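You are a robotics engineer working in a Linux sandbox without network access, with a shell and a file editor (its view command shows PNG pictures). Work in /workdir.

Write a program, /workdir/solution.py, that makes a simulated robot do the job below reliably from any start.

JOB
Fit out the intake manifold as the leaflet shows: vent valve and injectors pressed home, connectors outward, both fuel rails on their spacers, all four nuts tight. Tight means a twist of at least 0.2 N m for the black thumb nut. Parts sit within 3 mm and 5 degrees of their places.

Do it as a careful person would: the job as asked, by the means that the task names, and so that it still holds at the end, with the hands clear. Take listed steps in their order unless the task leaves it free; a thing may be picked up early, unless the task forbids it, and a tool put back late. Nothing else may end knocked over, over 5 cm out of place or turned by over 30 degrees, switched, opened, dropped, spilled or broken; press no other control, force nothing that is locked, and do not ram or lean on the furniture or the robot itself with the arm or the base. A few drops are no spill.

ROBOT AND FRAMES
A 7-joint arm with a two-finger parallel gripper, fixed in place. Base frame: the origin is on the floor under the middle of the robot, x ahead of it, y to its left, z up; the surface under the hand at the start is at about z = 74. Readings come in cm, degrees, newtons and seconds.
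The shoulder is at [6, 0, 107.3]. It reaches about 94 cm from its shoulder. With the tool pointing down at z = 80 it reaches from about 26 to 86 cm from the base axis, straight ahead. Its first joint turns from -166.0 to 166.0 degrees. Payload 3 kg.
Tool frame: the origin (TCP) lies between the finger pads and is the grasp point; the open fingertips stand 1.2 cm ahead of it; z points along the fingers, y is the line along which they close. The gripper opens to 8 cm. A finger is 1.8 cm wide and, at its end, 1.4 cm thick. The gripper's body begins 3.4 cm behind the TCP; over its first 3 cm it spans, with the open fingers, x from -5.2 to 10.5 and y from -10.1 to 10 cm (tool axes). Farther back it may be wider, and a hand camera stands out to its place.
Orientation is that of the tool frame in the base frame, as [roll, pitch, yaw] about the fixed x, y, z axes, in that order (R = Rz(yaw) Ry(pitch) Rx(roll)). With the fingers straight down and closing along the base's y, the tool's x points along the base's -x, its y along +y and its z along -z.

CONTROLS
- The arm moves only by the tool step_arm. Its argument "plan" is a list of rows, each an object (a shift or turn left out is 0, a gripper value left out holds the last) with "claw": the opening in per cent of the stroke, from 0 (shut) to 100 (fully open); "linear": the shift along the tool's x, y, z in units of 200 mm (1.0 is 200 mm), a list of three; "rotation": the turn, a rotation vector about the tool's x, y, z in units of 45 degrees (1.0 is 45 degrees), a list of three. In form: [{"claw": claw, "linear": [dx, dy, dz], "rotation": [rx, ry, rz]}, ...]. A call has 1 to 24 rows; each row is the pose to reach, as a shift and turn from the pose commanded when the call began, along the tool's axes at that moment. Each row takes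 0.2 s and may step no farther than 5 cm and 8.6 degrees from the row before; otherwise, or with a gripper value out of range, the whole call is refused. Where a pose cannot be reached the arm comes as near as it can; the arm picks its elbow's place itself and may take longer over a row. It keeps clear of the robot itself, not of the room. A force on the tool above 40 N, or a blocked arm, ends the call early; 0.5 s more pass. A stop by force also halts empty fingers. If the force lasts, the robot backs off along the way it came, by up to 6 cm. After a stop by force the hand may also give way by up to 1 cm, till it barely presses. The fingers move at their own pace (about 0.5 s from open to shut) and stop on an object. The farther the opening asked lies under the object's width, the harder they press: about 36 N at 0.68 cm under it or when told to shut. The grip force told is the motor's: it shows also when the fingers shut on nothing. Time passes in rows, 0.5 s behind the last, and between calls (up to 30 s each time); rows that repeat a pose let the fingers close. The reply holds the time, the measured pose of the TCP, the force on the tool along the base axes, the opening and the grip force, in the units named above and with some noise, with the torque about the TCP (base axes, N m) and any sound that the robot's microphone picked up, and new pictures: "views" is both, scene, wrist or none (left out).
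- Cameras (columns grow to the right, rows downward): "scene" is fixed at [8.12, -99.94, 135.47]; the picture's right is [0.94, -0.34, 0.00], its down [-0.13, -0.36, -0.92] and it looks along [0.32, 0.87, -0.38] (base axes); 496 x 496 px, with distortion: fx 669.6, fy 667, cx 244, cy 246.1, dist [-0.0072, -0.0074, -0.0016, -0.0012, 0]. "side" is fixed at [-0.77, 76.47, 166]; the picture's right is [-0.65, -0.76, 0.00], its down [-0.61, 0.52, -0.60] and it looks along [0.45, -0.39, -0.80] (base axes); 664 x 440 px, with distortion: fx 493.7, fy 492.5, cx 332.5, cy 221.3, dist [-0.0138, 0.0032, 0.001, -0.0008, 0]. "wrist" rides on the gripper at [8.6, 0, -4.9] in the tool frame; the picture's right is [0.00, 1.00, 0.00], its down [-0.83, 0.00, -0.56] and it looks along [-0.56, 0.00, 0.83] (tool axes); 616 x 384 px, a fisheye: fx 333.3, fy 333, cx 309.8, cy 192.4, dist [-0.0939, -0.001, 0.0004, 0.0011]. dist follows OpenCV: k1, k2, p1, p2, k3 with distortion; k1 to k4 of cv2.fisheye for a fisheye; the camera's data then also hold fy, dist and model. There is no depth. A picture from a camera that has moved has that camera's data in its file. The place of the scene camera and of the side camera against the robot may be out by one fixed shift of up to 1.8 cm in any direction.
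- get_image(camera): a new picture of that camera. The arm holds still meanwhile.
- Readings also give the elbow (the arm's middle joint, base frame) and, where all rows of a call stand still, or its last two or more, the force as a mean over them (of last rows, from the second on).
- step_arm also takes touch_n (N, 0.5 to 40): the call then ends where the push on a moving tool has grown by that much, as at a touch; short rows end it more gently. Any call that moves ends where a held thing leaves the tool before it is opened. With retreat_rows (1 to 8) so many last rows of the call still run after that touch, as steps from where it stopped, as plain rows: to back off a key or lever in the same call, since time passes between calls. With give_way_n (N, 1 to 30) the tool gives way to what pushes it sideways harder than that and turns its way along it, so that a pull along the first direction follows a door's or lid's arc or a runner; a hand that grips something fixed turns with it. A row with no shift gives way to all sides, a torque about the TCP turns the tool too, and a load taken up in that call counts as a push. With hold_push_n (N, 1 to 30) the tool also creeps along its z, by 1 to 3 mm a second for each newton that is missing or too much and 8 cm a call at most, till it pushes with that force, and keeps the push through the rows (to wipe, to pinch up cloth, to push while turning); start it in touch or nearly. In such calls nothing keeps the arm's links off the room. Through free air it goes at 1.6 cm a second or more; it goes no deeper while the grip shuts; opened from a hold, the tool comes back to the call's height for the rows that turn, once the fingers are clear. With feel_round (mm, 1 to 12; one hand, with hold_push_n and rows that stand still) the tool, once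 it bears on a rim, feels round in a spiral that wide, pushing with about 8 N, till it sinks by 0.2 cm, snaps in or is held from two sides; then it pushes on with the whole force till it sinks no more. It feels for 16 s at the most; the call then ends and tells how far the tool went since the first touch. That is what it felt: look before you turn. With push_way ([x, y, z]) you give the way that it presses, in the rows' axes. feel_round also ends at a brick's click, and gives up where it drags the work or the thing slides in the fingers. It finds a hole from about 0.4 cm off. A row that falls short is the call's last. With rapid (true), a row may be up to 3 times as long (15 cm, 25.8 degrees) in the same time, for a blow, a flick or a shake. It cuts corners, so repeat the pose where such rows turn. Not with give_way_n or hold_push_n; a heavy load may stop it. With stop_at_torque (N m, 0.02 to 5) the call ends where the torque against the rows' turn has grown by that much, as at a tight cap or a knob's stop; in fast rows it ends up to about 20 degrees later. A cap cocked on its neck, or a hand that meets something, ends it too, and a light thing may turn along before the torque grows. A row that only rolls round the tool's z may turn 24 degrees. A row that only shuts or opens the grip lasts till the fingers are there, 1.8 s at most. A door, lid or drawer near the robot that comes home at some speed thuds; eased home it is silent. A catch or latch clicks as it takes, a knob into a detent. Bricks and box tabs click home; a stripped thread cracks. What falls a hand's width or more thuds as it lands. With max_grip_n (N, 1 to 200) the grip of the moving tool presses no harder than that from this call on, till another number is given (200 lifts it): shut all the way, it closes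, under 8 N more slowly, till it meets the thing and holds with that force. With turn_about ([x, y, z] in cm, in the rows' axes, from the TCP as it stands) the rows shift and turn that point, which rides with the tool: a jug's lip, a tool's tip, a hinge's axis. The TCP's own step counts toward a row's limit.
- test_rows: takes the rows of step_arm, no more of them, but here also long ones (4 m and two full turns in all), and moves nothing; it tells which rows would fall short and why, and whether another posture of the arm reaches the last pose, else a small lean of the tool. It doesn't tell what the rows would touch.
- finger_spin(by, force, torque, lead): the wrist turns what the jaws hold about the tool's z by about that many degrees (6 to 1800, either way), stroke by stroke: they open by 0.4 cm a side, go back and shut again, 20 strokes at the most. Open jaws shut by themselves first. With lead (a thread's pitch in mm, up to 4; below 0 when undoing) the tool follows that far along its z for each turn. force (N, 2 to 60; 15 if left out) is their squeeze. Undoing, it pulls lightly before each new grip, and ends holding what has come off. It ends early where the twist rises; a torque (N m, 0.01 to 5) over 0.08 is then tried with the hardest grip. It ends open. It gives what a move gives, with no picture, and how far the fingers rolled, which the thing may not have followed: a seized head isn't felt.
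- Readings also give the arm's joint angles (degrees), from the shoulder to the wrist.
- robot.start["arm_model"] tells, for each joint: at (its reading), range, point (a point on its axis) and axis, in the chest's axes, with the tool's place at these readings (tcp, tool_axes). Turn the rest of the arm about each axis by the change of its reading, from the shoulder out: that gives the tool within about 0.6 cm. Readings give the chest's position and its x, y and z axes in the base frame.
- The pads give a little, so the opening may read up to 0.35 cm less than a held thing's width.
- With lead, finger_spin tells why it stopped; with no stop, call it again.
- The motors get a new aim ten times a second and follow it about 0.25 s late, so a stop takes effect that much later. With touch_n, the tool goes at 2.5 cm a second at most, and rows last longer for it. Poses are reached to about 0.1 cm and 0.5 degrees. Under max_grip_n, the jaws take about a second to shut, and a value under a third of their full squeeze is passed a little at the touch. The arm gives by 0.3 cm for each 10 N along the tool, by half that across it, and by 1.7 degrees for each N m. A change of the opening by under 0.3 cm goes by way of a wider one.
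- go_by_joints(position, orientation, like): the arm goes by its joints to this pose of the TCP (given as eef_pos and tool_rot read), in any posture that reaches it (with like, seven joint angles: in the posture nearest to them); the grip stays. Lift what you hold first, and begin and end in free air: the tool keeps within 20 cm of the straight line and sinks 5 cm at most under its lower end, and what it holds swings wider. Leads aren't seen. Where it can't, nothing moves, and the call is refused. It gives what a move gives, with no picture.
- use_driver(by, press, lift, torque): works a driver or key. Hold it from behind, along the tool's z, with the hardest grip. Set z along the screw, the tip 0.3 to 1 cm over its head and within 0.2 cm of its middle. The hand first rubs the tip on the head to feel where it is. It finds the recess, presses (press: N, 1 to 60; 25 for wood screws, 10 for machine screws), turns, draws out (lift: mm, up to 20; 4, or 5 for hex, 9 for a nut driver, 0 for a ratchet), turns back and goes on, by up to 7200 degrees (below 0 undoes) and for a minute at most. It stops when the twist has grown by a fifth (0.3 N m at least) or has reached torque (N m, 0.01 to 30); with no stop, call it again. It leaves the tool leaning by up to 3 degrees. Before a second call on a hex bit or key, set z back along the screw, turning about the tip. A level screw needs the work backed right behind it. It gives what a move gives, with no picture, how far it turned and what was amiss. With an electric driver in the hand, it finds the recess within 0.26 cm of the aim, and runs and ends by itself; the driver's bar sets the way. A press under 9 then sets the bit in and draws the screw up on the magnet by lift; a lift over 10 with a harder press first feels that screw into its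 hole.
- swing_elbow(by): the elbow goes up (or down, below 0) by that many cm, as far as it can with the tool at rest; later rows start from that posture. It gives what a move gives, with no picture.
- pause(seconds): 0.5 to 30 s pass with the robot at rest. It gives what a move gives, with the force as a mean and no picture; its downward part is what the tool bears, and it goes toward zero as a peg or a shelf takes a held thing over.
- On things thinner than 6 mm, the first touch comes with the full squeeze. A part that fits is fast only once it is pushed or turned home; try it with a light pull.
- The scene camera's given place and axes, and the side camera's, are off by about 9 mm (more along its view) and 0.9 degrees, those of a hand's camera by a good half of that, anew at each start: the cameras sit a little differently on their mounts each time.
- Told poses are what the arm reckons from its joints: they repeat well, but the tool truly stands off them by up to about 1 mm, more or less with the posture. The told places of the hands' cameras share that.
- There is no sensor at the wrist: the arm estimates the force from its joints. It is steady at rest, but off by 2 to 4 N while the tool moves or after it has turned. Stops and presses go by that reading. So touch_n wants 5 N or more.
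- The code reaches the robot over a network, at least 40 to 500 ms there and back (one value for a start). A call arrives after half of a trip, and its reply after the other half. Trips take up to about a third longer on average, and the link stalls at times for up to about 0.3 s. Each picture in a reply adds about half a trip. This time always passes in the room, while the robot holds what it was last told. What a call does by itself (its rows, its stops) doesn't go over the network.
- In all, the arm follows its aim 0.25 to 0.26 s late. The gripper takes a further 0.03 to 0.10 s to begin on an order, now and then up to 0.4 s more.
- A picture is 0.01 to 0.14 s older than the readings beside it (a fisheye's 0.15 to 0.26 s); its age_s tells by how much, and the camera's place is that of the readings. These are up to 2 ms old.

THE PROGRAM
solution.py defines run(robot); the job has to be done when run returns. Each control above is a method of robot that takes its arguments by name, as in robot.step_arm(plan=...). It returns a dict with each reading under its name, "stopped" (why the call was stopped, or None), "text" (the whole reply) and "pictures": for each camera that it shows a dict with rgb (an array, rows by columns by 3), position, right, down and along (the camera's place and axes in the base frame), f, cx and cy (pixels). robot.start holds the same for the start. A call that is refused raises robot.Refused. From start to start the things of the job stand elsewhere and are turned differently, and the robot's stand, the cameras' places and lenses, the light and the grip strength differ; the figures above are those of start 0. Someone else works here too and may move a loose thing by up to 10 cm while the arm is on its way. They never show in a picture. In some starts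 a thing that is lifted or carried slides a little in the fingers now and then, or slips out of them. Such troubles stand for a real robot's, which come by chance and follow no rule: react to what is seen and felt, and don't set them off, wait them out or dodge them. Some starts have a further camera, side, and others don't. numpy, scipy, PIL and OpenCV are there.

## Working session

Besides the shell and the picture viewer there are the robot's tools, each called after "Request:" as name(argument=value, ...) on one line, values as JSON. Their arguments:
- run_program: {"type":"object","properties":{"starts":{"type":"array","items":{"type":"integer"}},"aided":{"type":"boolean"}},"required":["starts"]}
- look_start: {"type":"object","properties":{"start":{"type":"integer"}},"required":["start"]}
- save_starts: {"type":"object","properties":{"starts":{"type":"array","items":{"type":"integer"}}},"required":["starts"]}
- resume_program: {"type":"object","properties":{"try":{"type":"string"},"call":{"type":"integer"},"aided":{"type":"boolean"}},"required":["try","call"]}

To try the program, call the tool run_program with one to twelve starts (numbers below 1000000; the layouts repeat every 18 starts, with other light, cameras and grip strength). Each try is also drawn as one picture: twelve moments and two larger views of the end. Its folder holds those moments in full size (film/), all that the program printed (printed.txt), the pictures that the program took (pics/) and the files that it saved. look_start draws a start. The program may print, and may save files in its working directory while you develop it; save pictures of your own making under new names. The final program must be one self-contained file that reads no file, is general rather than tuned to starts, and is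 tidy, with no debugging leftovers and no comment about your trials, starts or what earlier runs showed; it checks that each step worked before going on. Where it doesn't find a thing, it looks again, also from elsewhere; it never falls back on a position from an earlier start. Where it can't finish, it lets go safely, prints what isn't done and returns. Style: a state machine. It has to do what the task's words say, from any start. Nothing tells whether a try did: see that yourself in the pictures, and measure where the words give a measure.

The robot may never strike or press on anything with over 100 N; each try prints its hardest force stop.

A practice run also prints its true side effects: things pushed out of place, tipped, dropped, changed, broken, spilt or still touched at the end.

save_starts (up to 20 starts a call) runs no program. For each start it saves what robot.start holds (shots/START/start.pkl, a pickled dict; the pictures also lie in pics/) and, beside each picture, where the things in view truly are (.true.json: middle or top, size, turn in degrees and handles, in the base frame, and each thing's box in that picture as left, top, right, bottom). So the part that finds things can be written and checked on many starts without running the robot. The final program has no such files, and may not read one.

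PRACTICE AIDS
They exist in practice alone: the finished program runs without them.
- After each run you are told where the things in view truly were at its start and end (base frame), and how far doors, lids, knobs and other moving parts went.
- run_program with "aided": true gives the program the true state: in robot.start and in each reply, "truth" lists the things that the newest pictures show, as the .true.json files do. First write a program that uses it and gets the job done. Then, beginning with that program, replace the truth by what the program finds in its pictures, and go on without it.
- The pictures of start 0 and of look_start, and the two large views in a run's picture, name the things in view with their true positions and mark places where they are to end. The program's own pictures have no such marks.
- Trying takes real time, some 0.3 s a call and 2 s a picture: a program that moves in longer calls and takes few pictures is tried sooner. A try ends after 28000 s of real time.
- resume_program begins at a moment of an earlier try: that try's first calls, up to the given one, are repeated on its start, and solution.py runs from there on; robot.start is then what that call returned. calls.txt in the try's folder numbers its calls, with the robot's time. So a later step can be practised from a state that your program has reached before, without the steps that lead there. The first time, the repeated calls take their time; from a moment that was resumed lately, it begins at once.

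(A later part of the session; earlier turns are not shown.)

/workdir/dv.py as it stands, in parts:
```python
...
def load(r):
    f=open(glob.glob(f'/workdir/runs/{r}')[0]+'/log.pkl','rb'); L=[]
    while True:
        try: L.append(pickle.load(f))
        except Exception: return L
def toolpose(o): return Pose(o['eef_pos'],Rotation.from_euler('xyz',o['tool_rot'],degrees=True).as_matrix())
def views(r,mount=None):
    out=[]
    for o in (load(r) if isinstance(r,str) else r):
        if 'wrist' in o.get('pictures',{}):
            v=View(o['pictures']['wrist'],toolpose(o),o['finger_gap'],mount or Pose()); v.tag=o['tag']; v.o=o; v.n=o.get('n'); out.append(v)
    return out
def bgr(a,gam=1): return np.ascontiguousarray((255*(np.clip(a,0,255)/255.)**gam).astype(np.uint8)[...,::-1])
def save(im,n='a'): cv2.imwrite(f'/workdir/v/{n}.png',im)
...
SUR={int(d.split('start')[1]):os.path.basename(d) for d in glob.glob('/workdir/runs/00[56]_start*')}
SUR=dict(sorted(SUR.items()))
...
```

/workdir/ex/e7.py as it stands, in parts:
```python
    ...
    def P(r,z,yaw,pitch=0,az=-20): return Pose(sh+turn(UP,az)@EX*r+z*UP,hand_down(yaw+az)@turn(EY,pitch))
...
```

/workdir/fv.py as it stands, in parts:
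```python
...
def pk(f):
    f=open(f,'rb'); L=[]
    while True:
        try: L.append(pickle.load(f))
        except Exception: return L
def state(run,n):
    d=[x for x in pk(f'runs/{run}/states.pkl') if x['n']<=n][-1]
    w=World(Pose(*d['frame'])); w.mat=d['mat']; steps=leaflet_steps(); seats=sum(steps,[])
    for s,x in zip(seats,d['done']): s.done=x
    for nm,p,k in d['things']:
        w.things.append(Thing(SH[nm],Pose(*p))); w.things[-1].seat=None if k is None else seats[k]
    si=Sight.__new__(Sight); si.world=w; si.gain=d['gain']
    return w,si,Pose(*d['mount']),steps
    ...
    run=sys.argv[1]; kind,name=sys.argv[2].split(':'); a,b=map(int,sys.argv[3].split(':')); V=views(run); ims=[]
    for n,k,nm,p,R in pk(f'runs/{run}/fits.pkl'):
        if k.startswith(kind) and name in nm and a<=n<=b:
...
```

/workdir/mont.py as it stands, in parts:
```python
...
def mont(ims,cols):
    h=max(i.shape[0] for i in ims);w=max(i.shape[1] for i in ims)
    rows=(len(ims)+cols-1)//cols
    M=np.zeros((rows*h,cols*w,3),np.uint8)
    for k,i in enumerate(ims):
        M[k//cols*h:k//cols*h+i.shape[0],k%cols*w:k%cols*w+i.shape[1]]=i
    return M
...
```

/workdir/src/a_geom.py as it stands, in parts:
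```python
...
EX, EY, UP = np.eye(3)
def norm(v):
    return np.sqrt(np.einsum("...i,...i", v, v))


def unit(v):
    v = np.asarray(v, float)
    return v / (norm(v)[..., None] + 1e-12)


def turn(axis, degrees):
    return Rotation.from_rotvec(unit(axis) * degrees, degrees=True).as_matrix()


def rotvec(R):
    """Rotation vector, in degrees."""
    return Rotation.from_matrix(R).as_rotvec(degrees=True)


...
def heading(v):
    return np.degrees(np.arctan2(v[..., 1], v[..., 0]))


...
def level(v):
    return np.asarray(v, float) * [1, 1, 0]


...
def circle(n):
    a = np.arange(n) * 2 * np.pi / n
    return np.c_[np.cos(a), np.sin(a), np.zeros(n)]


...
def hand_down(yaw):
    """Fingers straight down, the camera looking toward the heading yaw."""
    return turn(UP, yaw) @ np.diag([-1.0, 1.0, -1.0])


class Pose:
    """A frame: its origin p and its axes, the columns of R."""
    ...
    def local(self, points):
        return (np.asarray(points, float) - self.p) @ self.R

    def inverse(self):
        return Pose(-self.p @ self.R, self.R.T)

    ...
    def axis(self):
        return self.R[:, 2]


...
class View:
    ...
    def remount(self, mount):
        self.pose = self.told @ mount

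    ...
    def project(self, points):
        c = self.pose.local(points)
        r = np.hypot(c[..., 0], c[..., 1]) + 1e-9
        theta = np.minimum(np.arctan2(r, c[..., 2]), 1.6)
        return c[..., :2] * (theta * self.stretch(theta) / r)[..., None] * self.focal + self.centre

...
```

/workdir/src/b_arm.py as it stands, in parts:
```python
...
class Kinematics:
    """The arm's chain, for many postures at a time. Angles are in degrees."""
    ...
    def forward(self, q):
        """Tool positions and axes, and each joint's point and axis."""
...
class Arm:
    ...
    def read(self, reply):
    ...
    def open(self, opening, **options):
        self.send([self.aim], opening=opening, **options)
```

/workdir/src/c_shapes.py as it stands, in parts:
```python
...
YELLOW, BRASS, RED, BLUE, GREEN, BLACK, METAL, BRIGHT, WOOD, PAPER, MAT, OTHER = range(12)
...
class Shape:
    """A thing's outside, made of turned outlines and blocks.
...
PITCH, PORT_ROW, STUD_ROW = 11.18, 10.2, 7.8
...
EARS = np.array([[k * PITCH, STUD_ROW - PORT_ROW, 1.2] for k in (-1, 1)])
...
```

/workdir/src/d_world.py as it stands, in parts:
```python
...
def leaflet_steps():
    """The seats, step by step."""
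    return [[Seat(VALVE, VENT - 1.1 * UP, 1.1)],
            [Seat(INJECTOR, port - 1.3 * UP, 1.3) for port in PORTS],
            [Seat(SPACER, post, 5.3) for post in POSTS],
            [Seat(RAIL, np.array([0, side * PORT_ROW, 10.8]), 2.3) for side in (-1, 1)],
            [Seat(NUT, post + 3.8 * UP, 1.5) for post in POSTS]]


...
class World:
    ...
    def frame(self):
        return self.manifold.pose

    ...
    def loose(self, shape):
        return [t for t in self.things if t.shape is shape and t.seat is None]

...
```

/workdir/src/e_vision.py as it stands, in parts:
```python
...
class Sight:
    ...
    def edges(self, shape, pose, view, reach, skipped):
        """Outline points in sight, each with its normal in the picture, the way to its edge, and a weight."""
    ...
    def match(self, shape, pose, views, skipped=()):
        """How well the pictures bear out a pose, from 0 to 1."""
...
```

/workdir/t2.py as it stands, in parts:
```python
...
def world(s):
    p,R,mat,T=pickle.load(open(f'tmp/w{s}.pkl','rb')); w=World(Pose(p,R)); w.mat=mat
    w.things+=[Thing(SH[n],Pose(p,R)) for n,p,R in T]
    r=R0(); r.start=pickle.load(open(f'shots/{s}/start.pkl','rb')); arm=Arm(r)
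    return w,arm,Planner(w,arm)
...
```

```bash
cd /workdir && cat > tb.py <<'E'
import sys,collections
from fv import pk
for run in sys.argv[1:]:
    L=[d for d in pk(f'runs/{run}/log.pkl') if 'time_s' in d]; T=collections.Counter(); N=collections.Counter(); P=collections.Counter()
    for a,b in zip(L,L[1:]): T[b['tag']]+=b['time_s']-a['time_s']; N[b['tag']]+=1; P[b['tag']]+=bool(b.get('pictures'))
    print(run,' '.join('%s %d s/%d/%dP'%(k,T[k],N[k],P[k]) for k in T))
    print(' q3',' '.join('%s%d'%(b['tag'][0],b['joint angles'][2]) for a,b in zip(L[1:],L) if a['tag']!=b['tag']))
E
python3 tb.py 013_start12 013_start8; grep -a finger_spin runs/013_start12/log.txt | cut -c1-400; python3 - <<'E'
from fv import pk
for d in pk('/workdir/runs/013_start12/log.pkl'):
    if d.get('call')=='finger_spin': t=d['text']
print(t)
E
tail -3 runs/013_start12/log.txt | cut -c1-200; grep -a "t=" runs/013_start12/log.txt | tail -3 | cut -c1-120
```

```text
013_start12 LOCATE 48 s/13/13P PICK 388 s/119/22P FIT 358 s/155/17P CHECK 107 s/32/32P MOVE_ASIDE 41 s/12/4P RECOVER 43 s/9/8P RIGHT 189 s/71/13P TIGHTEN 179 s/6/0P LEAVE 4 s/1/0P
 q3 s3 L-13 P-19 F-4 C-2 P1 M45 P34 M30 P46 R25 P14 R14 F20 C1 P24 R-6 F8 C13 P25 R-17 F7 C7 P40 R18 F49 C37 P37 R38 F53 C113 P129 R137 F126 C138 P148 R107 F75 C61 P52 R42 F51 C43 P59 F71 C46 P32 F53 C51 P33 F63 C40 P24 F64 C55 P47 F33 C38 P16 F50 C65 P42 F52 T47 C55 P6 R27 P-58 R-64 P-58 R-64
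013_start8 LOCATE 44 s/13/13P PICK 243 s/74/14P FIT 230 s/121/11P CHECK 67 s/20/20P MOVE_ASIDE 80 s/25/8P RIGHT 162 s/60/11P RECOVER 49 s/8/8P LEAVE 3 s/1/0P
 q3 s1 L-4 P-2 F0 C0 P6 M24 P30 M49 P37 M33 P24 R1 F6 C-17 P9 R0 F13 C-6 P11 R-3 F-48 C-40 P3 R-37 F-28 C-21 P-3 R-37 F-27 C-38 P-13 R-31 F-31 C-16 P3 R-24 F-21 C-18 P2 R-18 M20 P14 F0 C-5 P-3 F1 C-1 R-4
  #383 finger_spin {'by': 1800, 'force': 15, 'torque': 0.3, 'lead': 1.0} t=1155/1325(71.6) p=[42.74, 18.48, 89.03] F=[-2.9, 2.0, -3.6] gap=3.92/0  {'fingers rolled': 1200.0, 'strokes': 7}
  #384 finger_spin {'by': 1800, 'force': 15, 'torque': 0.3, 'lead': 1.0} t=1220/1434(108.6) p=[42.76, 18.37, 88.61] F=[-1.4, 2.6, -3.7] gap=3.92/0  {'fingers rolled': 890.0, 'strokes': 6}
  #385 finger_spin {'by': 1800, 'force': 15, 'torque': 0.3, 'lead': 1.0} t=1258/1493(59.9) p=[42.79, 18.38, 88.59] F=[-0.2, 2.0, -2.5] gap=3.98/0 the twist at the wrist rose to the torque asked for {'fingers rolled': 236.0, 'strokes': 4}
time_s: 1257.7
eef_pos: [42.79, 18.38, 88.59]
tool_rot: [178.8, -0.3, -170.2]
wrist_force: [-0.2, 2.0, -2.5]
mean force: [-0.2, 2.02, -2.46]
torque: [-0.22, 0.07, 0.46]
finger_gap: 3.98
grip_force: 0.0
joint angles: [-23.8, -3.8, 51.4, 154.1, 8.9, 28.5, 9.8]
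elbow: [11.39, 4.73, 139.2]
chest position: [-0.0, 0.01, 107.3]
chest axes: [[1.0, 0.0, 0.0], [0.0, 1.0, 0.0], [0.0, 0.0, 1.0]]
fingers rolled: 236.0
strokes: 4
stopped: the twist at the wrist rose to the torque asked for
== CHOOSE nut t=1356
== LEAVE nut t=1356
  #418 12  t=1360/1601(3.0) p=[39.84, 31.5, 110.48] F=[-1.3, -1.6, -1.1] gap=8.01/0  
== CHOOSE nut t=1356
== LEAVE nut t=1356
  #418 12  t=1360/1601(3.0) p=[39.84, 31.5, 110.48] F=[-1.3, -1.6, -1.1] gap=8.01/0  
```

```bash
cd /workdir && cat > t3.py <<'E'
from t2 import *
import json
for s in SUR:
    w,arm,pl=world(s); sh=arm.chain.shoulder
    print(s,'base at',w.frame.local(sh).round(0),'ports',norm(level(w.frame(PORTS)-sh)).round().astype(int),'posts',norm(level(w.frame(POSTS)-sh)).round().astype(int),'ledge %d'%norm(level(w.frame(LEDGE)-sh)),'rails',[(int(norm(level(t.middle-sh))),*w.frame.local(t.middle)[:2].round().astype(int).tolist(),int(heading(w.frame.R.T@t.pose.R[:,0]))) for t in w.loose(RAIL)])
for s in (13,15,16,17,31,33,34,35):
    T={}
    for f in glob.glob(f'shots/{s}/pics/*.true.json'):
        d=json.load(open(f)); d=d if isinstance(d,list) else d['things']
        for t in d: T[(t['name'],tuple(t['centre']))]=t
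    print(s,[(k[0].split()[-1][:4],int(norm(level(np.array(k[1])-[6,0,0])))) for k in sorted(T)])
E
python3 t3.py; cat ex/e7.py; grep -v "test_rows" runs/014_start12/log.txt | cut -c1-220 | head -60
```

```text
0 base at [ 24. -45.  33.] ports [54 46 39 36 69 63 58 56] posts [51 39 63 54] ledge 45 rails [(82, -24, 22, -178), (67, 24, 22, 178)]
1 base at [  3. -52.  33.] ports [46 42 41 44 65 62 62 63] posts [46 45 61 60] ledge 54 rails [(77, -23, 21, 179), (76, 27, 21, 179)]
2 base at [-17. -57.  33.] ports [46 48 52 57 67 68 71 75] posts [49 56 65 70] ledge 67 rails [(88, 23, 22, 178), (79, -22, 23, -178)]
3 base at [-20. -47.  33.] ports [37 39 45 52 57 59 63 68] posts [40 50 55 63] ledge 61 rails [(80, 22, 21, 179), (67, -23, 21, 179)]
4 base at [ -7. -52.  33.] ports [43 42 43 48 63 62 63 66] posts [44 48 60 62] ledge 58 rails [(79, 25, 22, -179), (70, -24, 16, -2)]
5 base at [-12. -52.  33.] ports [42 42 45 50 62 62 64 68] posts [44 50 60 64] ledge 60 rails [(77, -34, 23, -178), (76, 18, 18, 179)]
6 base at [ 14. -35.  33.] ports [39 32 26 25 55 49 46 45] posts [37 27 50 43] ledge 35 rails [(68, -23, 22, 178), (55, 22, 20, -178)]
7 base at [ 13. -52.  33.] ports [51 46 42 42 69 65 62 62] posts [50 44 64 60] ledge 52 rails [(80, -25, 19, 168), (72, 27, 19, 179)]
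8 base at [-22. -47.  33.] ports [37 40 46 53 57 59 63 69] posts [40 51 56 64] ledge 62 rails [(67, -22, 21, -179), (80, 23, 20, -179)]
9 base at [ -7. -52.  33.] ports [43 42 43 48 63 62 63 66] posts [44 47 60 62] ledge 58 rails [(74, -23, 21, 179), (78, 23, 21, -179)]
10 base at [-21. -50.  33.] ports [40 43 48 55 60 62 66 71] posts [43 53 59 66] ledge 64 rails [(85, 28, 20, -179), (70, -31, 20, 175)]
11 base at [ 20. -47.  33.] ports [52 45 39 37 68 62 59 57] posts [50 40 63 55] ledge 46 rails [(82, -26, 22, 2), (66, 27, 20, -178)]
12 base at [ -2. -47.  33.] ports [40 37 37 41 59 57 58 60] posts [40 41 55 56] ledge 51 rails [(74, 34, 19, 2), (72, -22, 22, 177)]
14 base at [-17. -47.  33.] ports [37 38 43 50 57 58 61 66] posts [39 48 55 61] ledge 59 rails [(80, 24, 22, 178), (69, -26, 22, 176)]
13 [('nut', 34), ('nut', 67), ('inje', 30), ('inje', 40), ('inje', 30), ('inje', 63), ('inje', 60), ('inje', 61), ('inje', 61), ('inje', 77), ('rail', 68), ('rail', 75), ('spac', 59), ('spac', 49), ('spac', 55), ('spac', 65)]
15 [('nut', 82), ('nut', 75), ('inje', 27), ('inje', 32), ('inje', 29), ('inje', 44), ('inje', 53), ('inje', 59), ('inje', 59), ('inje', 61), ('rail', 82), ('rail', 67), ('spac', 49), ('spac', 66), ('spac', 44), ('spac', 64)]
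16 [('nut', 41), ('nut', 53), ('inje', 44), ('inje', 35), ('inje', 33), ('inje', 61), ('inje', 38), ('inje', 37), ('inje', 69), ('inje', 66), ('rail', 74), ('rail', 83), ('spac', 62), ('spac', 71), ('spac', 79), ('spac', 83)]
17 [('nut', 66), ('nut', 66), ('inje', 41), ('inje', 29), ('inje', 63), ('inje', 59), ('inje', 67), ('inje', 75), ('inje', 65), ('inje', 83), ('rail', 67), ('rail', 71), ('spac', 37), ('spac', 63), ('spac', 65), ('spac', 59)]
31 [('nut', 34), ('nut', 67), ('inje', 30), ('inje', 40), ('inje', 30), ('inje', 63), ('inje', 60), ('inje', 61), ('inje', 61), ('inje', 77), ('rail', 68), ('rail', 75), ('spac', 59), ('spac', 49), ('spac', 55), ('spac', 65)]
33 [('nut', 82), ('nut', 75), ('inje', 27), ('inje', 32), ('inje', 29), ('inje', 44), ('inje', 53), ('inje', 59), ('inje', 59), ('inje', 61), ('rail', 82), ('rail', 67), ('spac', 49), ('spac', 66), ('spac', 44), ('spac', 64)]
34 [('nut', 41), ('nut', 53), ('inje', 44), ('inje', 35), ('inje', 33), ('inje', 61), ('inje', 38), ('inje', 37), ('inje', 69), ('inje', 66), ('rail', 74), ('rail', 83), ('spac', 62), ('spac', 71), ('spac', 79), ('spac', 83)]
35 [('nut', 66), ('nut', 66), ('inje', 41), ('inje', 29), ('inje', 63), ('inje', 59), ('inje', 67), ('inje', 75), ('inje', 65), ('inje', 83), ('rail', 67), ('rail', 71), ('spac', 37), ('spac', 63), ('spac', 65), ('spac', 59)]
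import os,re
def run(robot):
    robot=Rec(robot); arm=Arm(robot); sh=level(arm.chain.shoulder); out=open('probe.txt','w',buffering=1)
    def P(r,z,yaw,pitch=0,az=-20): return Pose(sh+turn(UP,az)@EX*r+z*UP,hand_down(yaw+az)@turn(EY,pitch))
    def show(t): print(t,robot.last['time_s'],arm.joints.round(),arm.chain.inverse([arm.pose])[0].round(),arm.pose.p,file=out)
    def gj(o):
        q=arm.chain.inverse([o])[0][0]; arm.call('go_by_joints',position=o.p.tolist(),orientation=Rotation.from_matrix(o.R).as_euler('xyz',degrees=True).tolist(),like=q.tolist())
    go(arm,P(40,100,170),rest=2); show('a'); go(arm,P(40,100,-100),rest=2); show('b')
    arm.call('swing_elbow',by=30); show('swing'); print(robot.last['text'][-300:],file=out)
    go(arm,P(40,100,170),rest=2); show('c'); gj(arm.aim); show('gj same'); gj(P(40,100,-100)); show('gj 270'); gj(P(55,100,0,0,-50)); show('gj far')
    for yaw in (0,90,180,-90):
        gj(P(34,92,yaw,0,-70))
        for z in (76,84,92,100):
            res=[]
            for pitch in (0,25,-25):
                rows=[P(34,z,yaw,pitch,-70)]+[P(r,z,yaw,pitch,-70) for r in range(33,10,-1)]; s=arm.aim
                t=robot.test_rows(plan=[{"linear":(s.local(o.p)/20).tolist(),"rotation":(rotvec(s.R.T@o.R)/45).tolist()} for o in rows])
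                m=re.search(r'row (\d+): (.{0,22})',t['text']); ok=np.isfinite(arm.chain.inverse(rows)[1])
                res.append('p%d: %s mine %d'%(np.degrees(np.arcsin(rows[0].R[2,0])),(35-int(m[1]),m[2]) if m else None,34-ok.sum()))
            print(yaw,z,*res,file=out)
    print({k:v for k,v in t.items()},file=out)
  #1 22  t=5/3(3.2) p=[43.64, -13.66, 99.96] F=[1.8, -1.7, 2.4] gap=8.01/0  
    q [  52.1  -54.1  -67.8  147.   -52.3   70.9 -130.2] [ -20.  -20.    0.  151.    0.   49. -170.] [0.07 0.2 ]
  #2 24  t=11/7(4.1) p=[43.0, -13.78, 105.61] F=[-0.7, -0.5, 0.8] gap=8.01/0  
  #3 13  t=14/10(2.2) p=[43.59, -13.68, 100.0] F=[-0.8, 1.5, -1.5] gap=8.01/0  
    q [  0.4 -21.4 -20.7 151.2  -9.6  49.3 107.2] [-20. -20.   0. 151.   0.  49. 100.] [0.01 0.22]
  #4 swing_elbow {'by': 30} t=16/10(0.6) p=[43.6, -13.68, 100.01] F=[-0.9, 1.8, -1.9] gap=8.01/0  {'out of reach, approached as far as the arm can': 'row 1'}
  #5 24  t=21/13(2.7) p=[43.62, -13.64, 100.19] F=[1.7, -0.4, 1.5] gap=8.01/0  
  #6 13  t=25/15(2.2) p=[43.62, -13.65, 99.99] F=[1.1, -0.9, 2.1] gap=8.01/0  
    q [  46.7  -45.4  -64.2  148.   -45.4   64.4 -135.1] [ -20.  -20.    0.  151.    0.   49. -170.] [0.04 0.14]
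  #7 go_by_joints  t=28/17(1.4) p=[43.61, -13.66, 100.02] F=[1.8, -1.7, 2.6] gap=8.01/0  
  #8 go_by_joints  t=35/21(4.3) p=[43.6, -13.67, 99.99] F=[-0.4, 0.0, -1.0] gap=8.01/0  
  #9 go_by_joints  t=39/23(2.4) p=[41.39, -42.14, 99.98] F=[0.4, 1.4, 0.1] gap=8.01/0  
  #10 go_by_joints  t=41/25(1.3) p=[17.66, -31.91, 92.02] F=[0.9, 0.8, -0.9] gap=8.01/0  
  #23 go_by_joints  t=50/34(2.0) p=[17.64, -31.93, 92.0] F=[1.1, 0.1, 0.9] gap=8.01/0  
  #36 go_by_joints  t=58/45(1.9) p=[17.63, -31.95, 92.0] F=[1.7, -1.1, 0.9] gap=8.01/0  
  #49 go_by_joints  t=71/58(4.4) p=[17.65, -31.94, 92.02] F=[-1.0, 0.7, -1.4] gap=8.01/0  
```

```bash
cd /workdir && cut -c1-200 runs/014_start12/probe.txt | head -24; tail -1 runs/014_start12/probe.txt | cut -c1-1200; cat > t4.py <<'E'
from t2 import *
from scipy.optimize import minimize
w,arm,pl=world(6); c=arm.chain; sh=c.shoulder
print(c.low,c.high)
def P(r,z,yaw,pitch=0): return Pose(level(sh)+EX*r+z*UP,hand_down(yaw)@turn(EY,pitch))
def solve(o,q0):
    def f(q):
        p,R,_,_=c.forward(q); return np.r_[p[0]-o.p,rotvec(R[0]@o.R.T),.003*(q-q0)]
    r=least_squares(f,np.clip(q0,c.low+3.1,c.high-3.1),bounds=(c.low+3,c.high-3)); return r.x.round(),abs(r.fun[:6]).max().round(2)
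for z in (76,83,88.5):
  for r in (32,30,27,25,22,18):
    print(z,r,c.inverse([P(r,z,0)])[0][0].round(),*solve(P(r,z,0),np.array([-60,20,60,160,-30,20,0.])))
E
python3 t4.py
```

```text
a 5.2 [  52.  -54.  -68.  147.  -52.   71. -130.] [[ -20.  -20.    0.  151.    0.   49. -170.]] [ 43.64 -13.66  99.96]
b 14.4 [  0. -21. -21. 151. -10.  49. 107.] [[-20. -20.   0. 151.   0.  49. 100.]] [ 43.59 -13.68 100.  ]
swing 15.6 [  0. -21. -21. 151. -10.  49. 107.] [[-20. -20.   0. 151.   0.  49. 100.]] [ 43.6  -13.68 100.01]
rque: [-0.35, 0.06, 0.17]
finger_gap: 8.01
grip_force: 0.0
joint angles: [0.4, -21.4, -20.7, 151.2, -9.6, 49.3, 107.1]
elbow: [1.7, -2.99, 139.51]
out of reach, approached as far as the arm can: row 1
chest position: [-0.0, 0.01, 107.3]
chest axes: [[1.0, 0.0, 0.0], [0.0, 1.0, 0.0], [0.0, 0.0, 1.0]]
c 24.9 [  47.  -45.  -64.  148.  -45.   64. -135.] [[ -20.  -20.   -0.  151.   -0.   49. -170.]] [ 43.62 -13.65  99.99]
gj same 28.0 [ -19.  -20.   -1.  151.   -0.   49. -170.] [[ -20.  -20.   -0.  151.   -0.   49. -170.]] [ 43.61 -13.66 100.02]
gj 270 35.4 [-22. -20.   2. 151.   1.  49. 100.] [[-20. -20.  -0. 151.  -0.  49. 100.]] [ 43.6  -13.67  99.99]
gj far 38.9 [-49.   5.  -1. 123.   0.  52.   0.] [[-50.   5.   0. 123.   0.  52.   0.]] [ 41.39 -42.14  99.98]
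0 76 p0: (20, 'joint 4, 6 at its end ') mine 31 p24: (14, 'the arm would meet the') mine 22 p-24: (22, 'the arm would meet the') mine 34
0 84 p0: (25, 'joint 4 at its end (1 ') mine 33 p24: (16, 'joint 4 at its end (1 ') mine 23 p-24: (27, 'the arm would meet the') mine 34
0 92 p0: (24, 'joint 2, 4 at its end ') mine 32 p24: (15, 'the arm would meet the') mine 22 p-24: (32, 'joint 4 at its end (1 ') mine 34
0 100 p0: (21, 'the arm would meet the') mine 29 p24: (13, 'the arm would meet the') mine 18 p-24: (31, 'joint 2, 4 at its end ') mine 34
90 76 p0: (20, 'joint 4, 6 at its end ') mine 31 p24: (19, 'the arm would meet the') mine 23 p-24: (18, 'joint 4 at its end (1 ') mine 23
90 84 p0: (25, 'joint 4 at its end (1 ') mine 33 p24: (23, 'joint 4 at its end (1 ') mine 29 p-24: (23, 'joint 4 at its end (1 ') mine 29
90 92 p0: (24, 'joint 2, 4 at its end ') mine 32 p24: (24, 'the arm would meet the') mine 30 p-24: (22, 'joint 2, 4 at its end ') mine 30
90 100 p0: (20, 'joint 2, 4 at its end ') mine 29 p24: (21, 'the arm would meet the') mine 27 p-24: (19, 'the arm would meet the') mine 27
180 76 p0: (14, 'the arm would meet the') mine 31 p24: (34, 'joint 4, 6 at its end ') mine 34 p-24: (16, 'joint 4, 7 at its end ') mine 22
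{'stopped': None, 'text': 'would fall short: row 14, 15, 16, 17, 18, 19, 20, 21, 22, 23, 24 (row 14: joint 2, 4 at its end (1 is at the shoulder); short by 0.6 cm and 0.0 degrees; no clear posture reaches the last pose from here)', 'would fall short': 'row 14, 15, 16, 17, 18, 19, 20, 21, 22, 23, 24 (row 14: joint 2, 4 at its end (1 is at the shoulder); short by 0.6 cm and 0.0 degrees; no clear posture reaches the last pose from here)', 'pictures': {}}
[-164.  -99. -164.   29. -164.  -33. -209.] [164.  99. 164. 174. 164. 179. 119.]
76 32 [ -0.  16.   0. 167.   0.  -2.  -0.] [-52.  23.  34. 158. -78.  13.  58.] 0.01
76 30 [ -0.  15.   0. 170.   0.  -5.  -0.] [  0.  15.  -2. 170.  -5.  -5.   4.] 0.0
76 27 [ -0.  14.   0. 174.   0.  -9.  -0.] [-69.  25.  45. 163. -95.  17.  68.] 0.0
76 25 [ -0.  14.   0. 177.   0. -11.  -0.] [ -76.   26.   49.  166. -100.   20.   71.] 0.0
76 22 [ -0.  14.   0. 182.  -0. -16.   0.] [ -86.   28.   54.  170. -107.   23.   73.] 0.0
76 18 [  0.  17.  -0. 187.  -0. -24.   0.] [ -62.   18.   33.  171. -123.   12.   92.] 0.01
83 32 [  0.  -3.   0. 170.   0.  13.  -0.] [-46.  -4.  50. 170.  14.  13. -10.] 0.01
83 30 [  0.  -6.  -0. 174.   0.  12.  -0.] [-113.   17.   97.  169.  -54.   21.   37.] 0.01
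83 27 [  0. -10.  -0. 179.   0.  11.  -0.] [-117.   51.   89.  171.  -84.   51.   52.] 0.05
83 25 [  0. -13.  -0. 182.   0.  11.  -0.] [-117.   62.   85.  171.  -90.   62.   53.] 1.67
83 22 [  0. -18.  -0. 188.   0.  11.  -0.] [-115.   54.   83.  171.  -90.   54.   54.] 4.04
83 18 [  0. -29.  -0. 195.   0.  14.  -0.] [  83.   16. -102.  171. -128.  -20.  111.] 0.03
88.5 32 [  0. -17.  -0. 170.   0.  26.  -0.] [-28. -19.  34. 170.  23.  28. -16.] 0.0
88.5 30 [  0. -21.  -0. 174.   0.  27.  -0.] [-43. -30.  57. 171.  46.  36. -31.] 0.02
88.5 27 [  0. -27.  -0. 179.   0.  28.  -0.] [-60. -94.  86. 171.  87.  95. -51.] 0.31
88.5 25 [  0. -33.  -0. 183.   0.  30.  -0.] [-120.   96.   94.  171.  -86.   97.   51.] 2.02
88.5 22 [  0. -43.  -0. 188.   0.  35.   0.] [-120.   96.   96.  171.  -84.   98.   52.] 4.57
88.5 18 [  0. -66.  -0. 196.   0.  49.   0.] [-120.   96.   98.  171.  -81.   99.   52.] 7.92
```

```bash
cd /workdir && cat > t5.py <<'E'
from fv import *
L=pk('runs/013_start12/log.pkl'); c=Kinematics(L[0])
for d in L:
    if 388<=d['n']<=413 and 'time_s' in d:
        o=toolpose(d); out=unit(level(o.p-c.shoulder))
        print(d['n'],len(d['args'].get('plan',[])),'r%.1f z%.1f'%(norm(level(o.p-c.shoulder)),o.p[2]),'leanout %d'%np.degrees(np.arcsin(-o.axis@out)),np.round(d['joint angles']),c.inverse([o])[0][0].round(),d.get('out of reach, approached as far as the arm can'),d['stopped'])
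E
python3 t5.py
```

```text
388 11 r45.5 z98.0 leanout 33 [-25.  19.  55. 116. -12.  88.  11.] [ 27.  11.  -0. 116.  -0.  87.   0.] None None
389 22 r27.5 z103.1 leanout -17 [ 79. -99. -56. 174. -62.  82.  14.] [ 27. -66.   1. 179.  16.  51. -41.] row 15 (row 15: joint 2, 4 at its end (1 is at the shoulder); short by 3.5 cm and 0.0 degrees) None
390 24 r25.8 z119.1 leanout -30 [ 13. -76. -11. 166.  35.  71. 103.] [ -7. -74.  -0. 164.  48.  84.  91.] None None
391 11 r25.8 z111.9 leanout -31 [-17. -77.   7. 174.  56.  86.  84.] [ -7. -77.   1. 175.  51.  78.  89.] row 3 (row 3: the arm would meet the robot's body; short by 4.5 cm and 0.0 degrees) None
392 15 r25.8 z111.9 leanout -31 [-17. -77.   7. 174.  56.  86.  84.] [ -6. -77.   1. 175.  51.  78.  89.] row 1 (row 1: the arm would meet the robot's body; short by 0.5 cm and 0.0 degrees) None
393 1 r25.8 z111.9 leanout -31 [-17. -77.   7. 174.  56.  86.  84.] [ -6. -77.   1. 175.  51.  78.  89.] None None
394 1 r25.8 z111.9 leanout -31 [-17. -77.   7. 174.  56.  86.  84.] [ -6. -77.   1. 175.  51.  78.  89.] None None
395 16 r25.8 z111.9 leanout -31 [-17. -77.   7. 174.  56.  86.  84.] [ -6. -77.   1. 175.  51.  78.  89.] row 1 (row 1: the arm would meet the robot's body; short by 2.0 cm and 0.0 degrees) None
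396 13 r29.3 z94.8 leanout 5 [ -2. -35.  34. 166.  40.  61.  35.] [ 28. -31.   2. 168.  21.  52.  50.] None None
397 21 r29.3 z94.7 leanout 5 [ 17. -34.  27. 168.  -1.  50. -65.] [ 41. -31.  -2. 168. -21.  52. -51.] None None
398 22 r27.7 z103.0 leanout -17 [ 80. -98. -56. 174. -62.  82.  14.] [ 27. -65.   1. 179.  16.  50. -41.] row 15 (row 15: joint 2, 4 at its end (1 is at the shoulder); short by 3.4 cm and 0.0 degrees) None
399 12 r27.5 z103.1 leanout -17 [ 80. -99. -56. 174. -62.  83.  14.] [ 26. -66.   1. 179.  15.  51. -40.] row 6 (row 6: joint 2, 4 at its end (1 is at the shoulder); short by 3.9 cm and 0.0 degrees) None
400 24 r27.6 z102.7 leanout -17 [ 80. -99. -57. 174. -63.  83.  15.] [ 27. -65.   1. 179.  15.  50. -40.] row 2 (row 2: joint 2, 4 at its end (1 is at the shoulder); short by 0.6 cm and 0.0 degrees) None
401 24 r27.8 z102.2 leanout -17 [ 80. -99. -58. 174. -64.  83.  15.] [ 27. -64.   1. 179.  15.  49. -41.] row 2 (row 2: joint 2, 4 at its end (1 is at the shoulder); short by 0.6 cm and 0.0 degrees) None
402 8 r27.9 z102.0 leanout -17 [ 80. -99. -59. 174. -65.  83.  15.] [ 27. -63.   1. 180.  15.  48. -41.] row 2 (row 2: joint 2, 4 at its end (1 is at the shoulder); short by 0.7 cm and 0.0 degrees) None
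403 1 r28.0 z102.0 leanout -16 [ 80. -98. -59. 174. -64.  83.  15.] [ 27. -63.   1. 179.  16.  48. -41.] None None
404 1 r28.0 z102.0 leanout -16 [ 80. -98. -59. 174. -64.  83.  15.] [ 27. -63.   1. 179.  16.  48. -41.] None None
405 10 r28.0 z102.0 leanout -16 [ 80. -98. -59. 174. -64.  83.  15.] [ 27. -63.   1. 179.  16.  48. -41.] row 1 (row 1: joint 2, 4 at its end (1 is at the shoulder); short by 1.9 cm and 0.0 degrees) None
406 16 r29.2 z94.7 leanout 5 [ 82. -54. -63. 166. -36.  59.  94.] [ 28. -31.   2. 168.  21.  52.  50.] None None
407 21 r29.3 z94.7 leanout 5 [104. -63. -64. 162. -63.  88. -17.] [ 42. -30.  -2. 168. -21.  52. -50.] None None
408 21 r27.5 z103.2 leanout -17 [ 80. -99. -55. 174. -62.  83.  14.] [ 27. -66.   1. 179.  15.  51. -40.] row 14 (row 14: joint 2, 4 at its end (1 is at the shoulder); short by 2.4 cm and 0.0 degrees) None
409 12 r27.4 z103.0 leanout -17 [ 79. -99. -56. 174. -62.  83.  13.] [ 26. -66.   1. 179.  16.  51. -42.] row 6 (row 6: joint 2, 4 at its end (1 is at the shoulder); short by 3.9 cm and 0.0 degrees) None
410 24 r27.7 z102.6 leanout -17 [ 79. -99. -57. 174. -63.  83.  14.] [ 26. -65.   1. 179.  16.  50. -42.] row 2 (row 2: joint 2, 4 at its end (1 is at the shoulder); short by 0.6 cm and 0.0 degrees) None
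411 24 r27.7 z102.1 leanout -16 [ 80. -99. -58. 174. -64.  83.  14.] [ 26. -64.   1. 179.  16.  49. -42.] row 2 (row 2: joint 2, 4 at its end (1 is at the shoulder); short by 0.6 cm and 0.0 degrees) None
412 8 r27.9 z101.9 leanout -16 [ 80. -99. -59. 174. -64.  83.  14.] [ 26. -63.   1. 179.  16.  48. -42.] row 2 (row 2: joint 2, 4 at its end (1 is at the shoulder); short by 0.8 cm and 0.0 degrees) None
413 1 r27.9 z102.0 leanout -16 [ 80. -98. -59. 174. -64.  83.  14.] [ 26. -63.   1. 179.  16.  49. -42.] None None
```

```bash
cd /workdir && python3 - <<'E'
import re
p='src/c_shapes.py'; s=open(p).read()
a=s.index('EARS = '); b=s.index('RACK = ')
s=s[:a]+'''EARS = np.array([[k * PITCH, STUD_ROW - PORT_ROW, 1.6] for k in (-1, 1)])
RAIL = Shape(
    "fuel rail",
    turned=[(x, y, [(0.38, z), (1.0, z, RED), (1.0, z + 0.8, RED), (0.38, z + 0.8, RED), (0.38, z, RED)])
            for x, y, z in EARS],
    blocks=[((0, 0, 1.2), (20.1, 1.06, 1.16), RED)] + [((x, y + 0.95, z + 0.4), (0.8, 0.4, 0.4), RED) for x, y, z in EARS]
    + [((side * 20.6, 0, 1.2), (0.5, 0.6, 0.6), BLACK) for side in (-1, 1)],
    rods=[((x, y, z + 0.4), 0.4, 1.0) for x, y, z in EARS], key=RED, grain=0.4)
'''+s[b:]
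open(p,'w').write(s)
p='src/d_world.py'; s=open(p).read()
s=s.replace("side * PORT_ROW, 10.8]","side * PORT_ROW, 10.4]")
open(p,'w').write(s)
E
cat > t6.py <<'E'
from fv import *
run='013_start12'; V=views(run); ims=[]
for n,k,nm,p,R in pk(f'runs/{run}/fits.pkl'):
    if 'rail' in nm:
        w,si,m,_=state(run,n); pose=Pose(p,R); sk=[t for t in w.things if t.shape.name==nm]
        vs=[v for v in V if v.n<=n][-(2 if k.startswith('check') else 1):]
        for v in vs: v.remount(m)
        o=si.fit(RAIL,pose,vs,(2,2,.01,.01,.01,5) if k=='confirm' else (.5,.5,.5,.5,.5,.5),sk,reaches=(1,.5,.2,.1))
        print(n,k,pose.local(o.p),w.frame.local(o.p),si.match(RAIL,o,vs,sk))
        if n<352:
          for v in vs:
            im=bgr(v.rgb*si.gain,.75); pts,nn,miss,ww=si.edges(RAIL,o,v,.15,sk)
            for q,mm,x in zip(v.project(pts),miss,ww): cv2.circle(im,(int(q[0]*16),int(q[1]*16)),12,(0,255,0) if x>.3 and abs(mm)<1.5 else (255,255,0),-1,cv2.LINE_AA,4)
            ims.append(im)
save(mont(ims,2))
E
python3 t6.py
```

```text
336 confirm [-0.61  0.04  0.  ] [-21.6  21.1   0. ] 0.7523842583999876
343 hold 0.71 [0.   0.   0.01] [-0.03 10.28 13.98] 0.6596410771523962
351 check 0.74 [-0.03  0.02 -0.03] [-0.05 10.16 10.33] 0.7438744780221273
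352 confirm [-0.72 -0.03  0.  ] [33.41 20.15 -0.  ] 0.757585989224187
359 hold 0.70 [0.   0.   0.04] [  0.75 -10.15  13.94] 0.7009782114958683
360 hold 0.73 [-0.   -0.01  0.02] [  0.02 -10.25  14.1 ] 0.7048109482949299
368 check 0.72 [ 0.01 -0.01 -0.03] [ -0.03 -10.23  10.25] 0.8056735658138819
```

View /workdir/v/a.png

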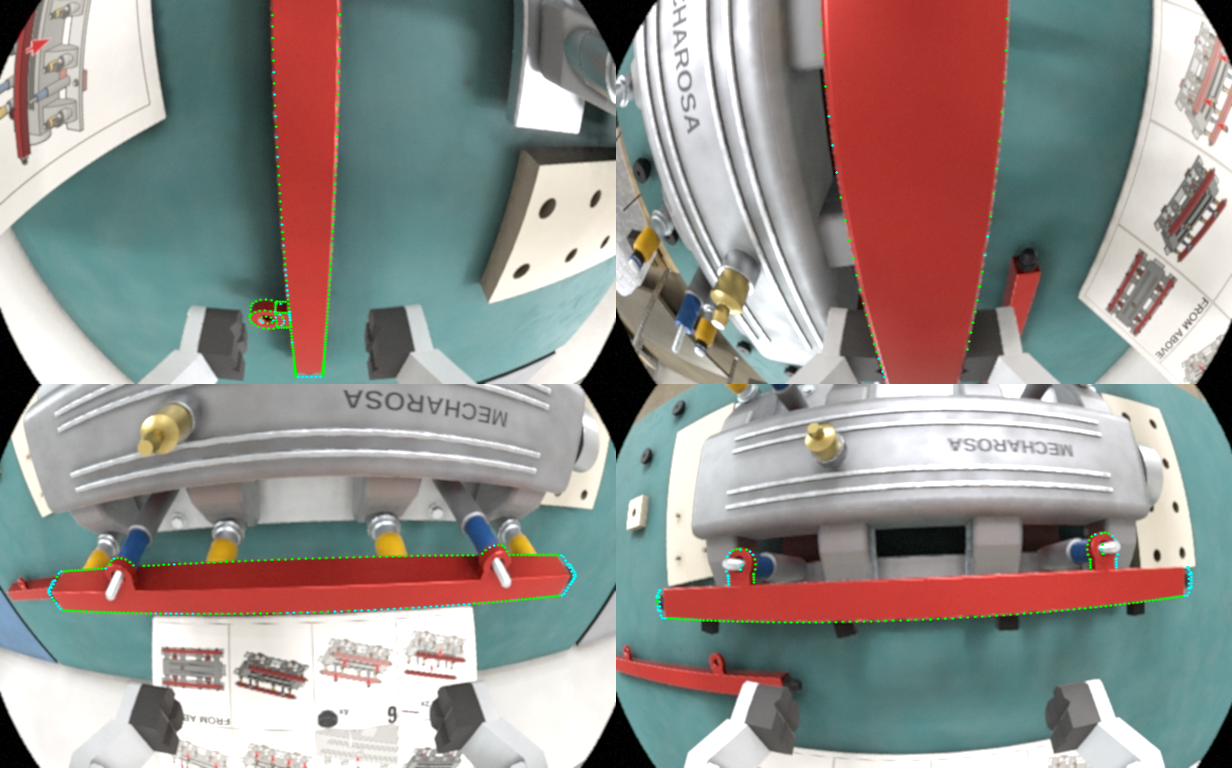

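```bash
cd /workdir && cat > t4.py <<'E'
from t2 import *
import re
w,arm,pl=world(12); c=arm.chain; sh=level(c.shoulder)
def P(r,z,yaw,pitch=0,az=-70): return Pose(sh+turn(UP,az)@EX*r+z*UP,hand_down(yaw+az)@turn(EY,pitch))
for l in open('runs/014_start12/probe.txt'):
    m=re.match(r'(-?\d+) (\d+) p',l)
    if m:
        rs=[int(x) for x in re.findall(r'\((\d+), ',l)]
        print(m[1],m[2],*['r%d %s'%(r,c.inverse([P(r+1,int(m[2]),int(m[1]),p)])[0][0][1:6].round().astype(int)) for r,p in zip(rs,(0,25,-25))])
E
python3 t4.py
```

```text
0 76 r20 [ 15   0 183   0 -18] r14 [  7   0 180   0  18] r22 [ 46   0 181   0 -71]
0 84 r25 [-15   0 181   0  14] r16 [-20   0 180   0  45] r27 [  4   0 187   0 -36]
0 92 r24 [-43   0 181   0  41] r15 [-45   0 179   0  70] r32 [-25   0 183   0  -3]
0 100 r21 [-66   0 178   0  67] r13 [-62   0 174   0  92] r31 [-51   0 181   0  25]
90 76 r20 [ 15   0 183   0 -18] r19 [ 10  -8 172 -91  24] r18 [  9   8 173  92  24]
90 84 r25 [-15   0 181   0  14] r23 [-15  -3 177 -54  32] r23 [-15   3 177  54  32]
90 92 r24 [-43   0 181   0  41] r24 [-37  -3 177 -35  51] r22 [-42   3 181  33  53]
90 100 r20 [-69   0 180   0  70] r21 [-59  -1 176 -25  74] r19 [-66   1 178  24  78]
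180 76 r14 [ 21   0 190   0 -31] r34 [ 31   0 168   0 -45] r16 [  8   0 176   0  20]
180 84 r27 [-11   0 177   0  14] r34 [  6   0 176   0 -28] r18 [-16   0 177   0  44]
180 92 r26 [-36   0 178   0  38] r33 [-23   0 181   0  -3] r15 [-45   0 179   0  70]
180 100 r20 [-69   0 180   0  70] r32 [-47   0 180   0  23] r12 [-65   0 175   0  94]
-90 76 r20 [ 15   0 183   0 -18] r18 [  9   8 173  92  24] r19 [ 10  -8 172 -91  24]
-90 84 r25 [-15   0 181   0  14] r23 [-15   3 177  54  32] r23 [-15  -3 177 -54  32]
-90 92 r24 [-43   0 181   0  41] r22 [-43   3 181  33  53] r23 [-39  -3 179 -34  52]
-90 100 r20 [-69   0 180   0  70] r19 [-66   1 178  24  78] r21 [-59  -1 176 -25  74]
```

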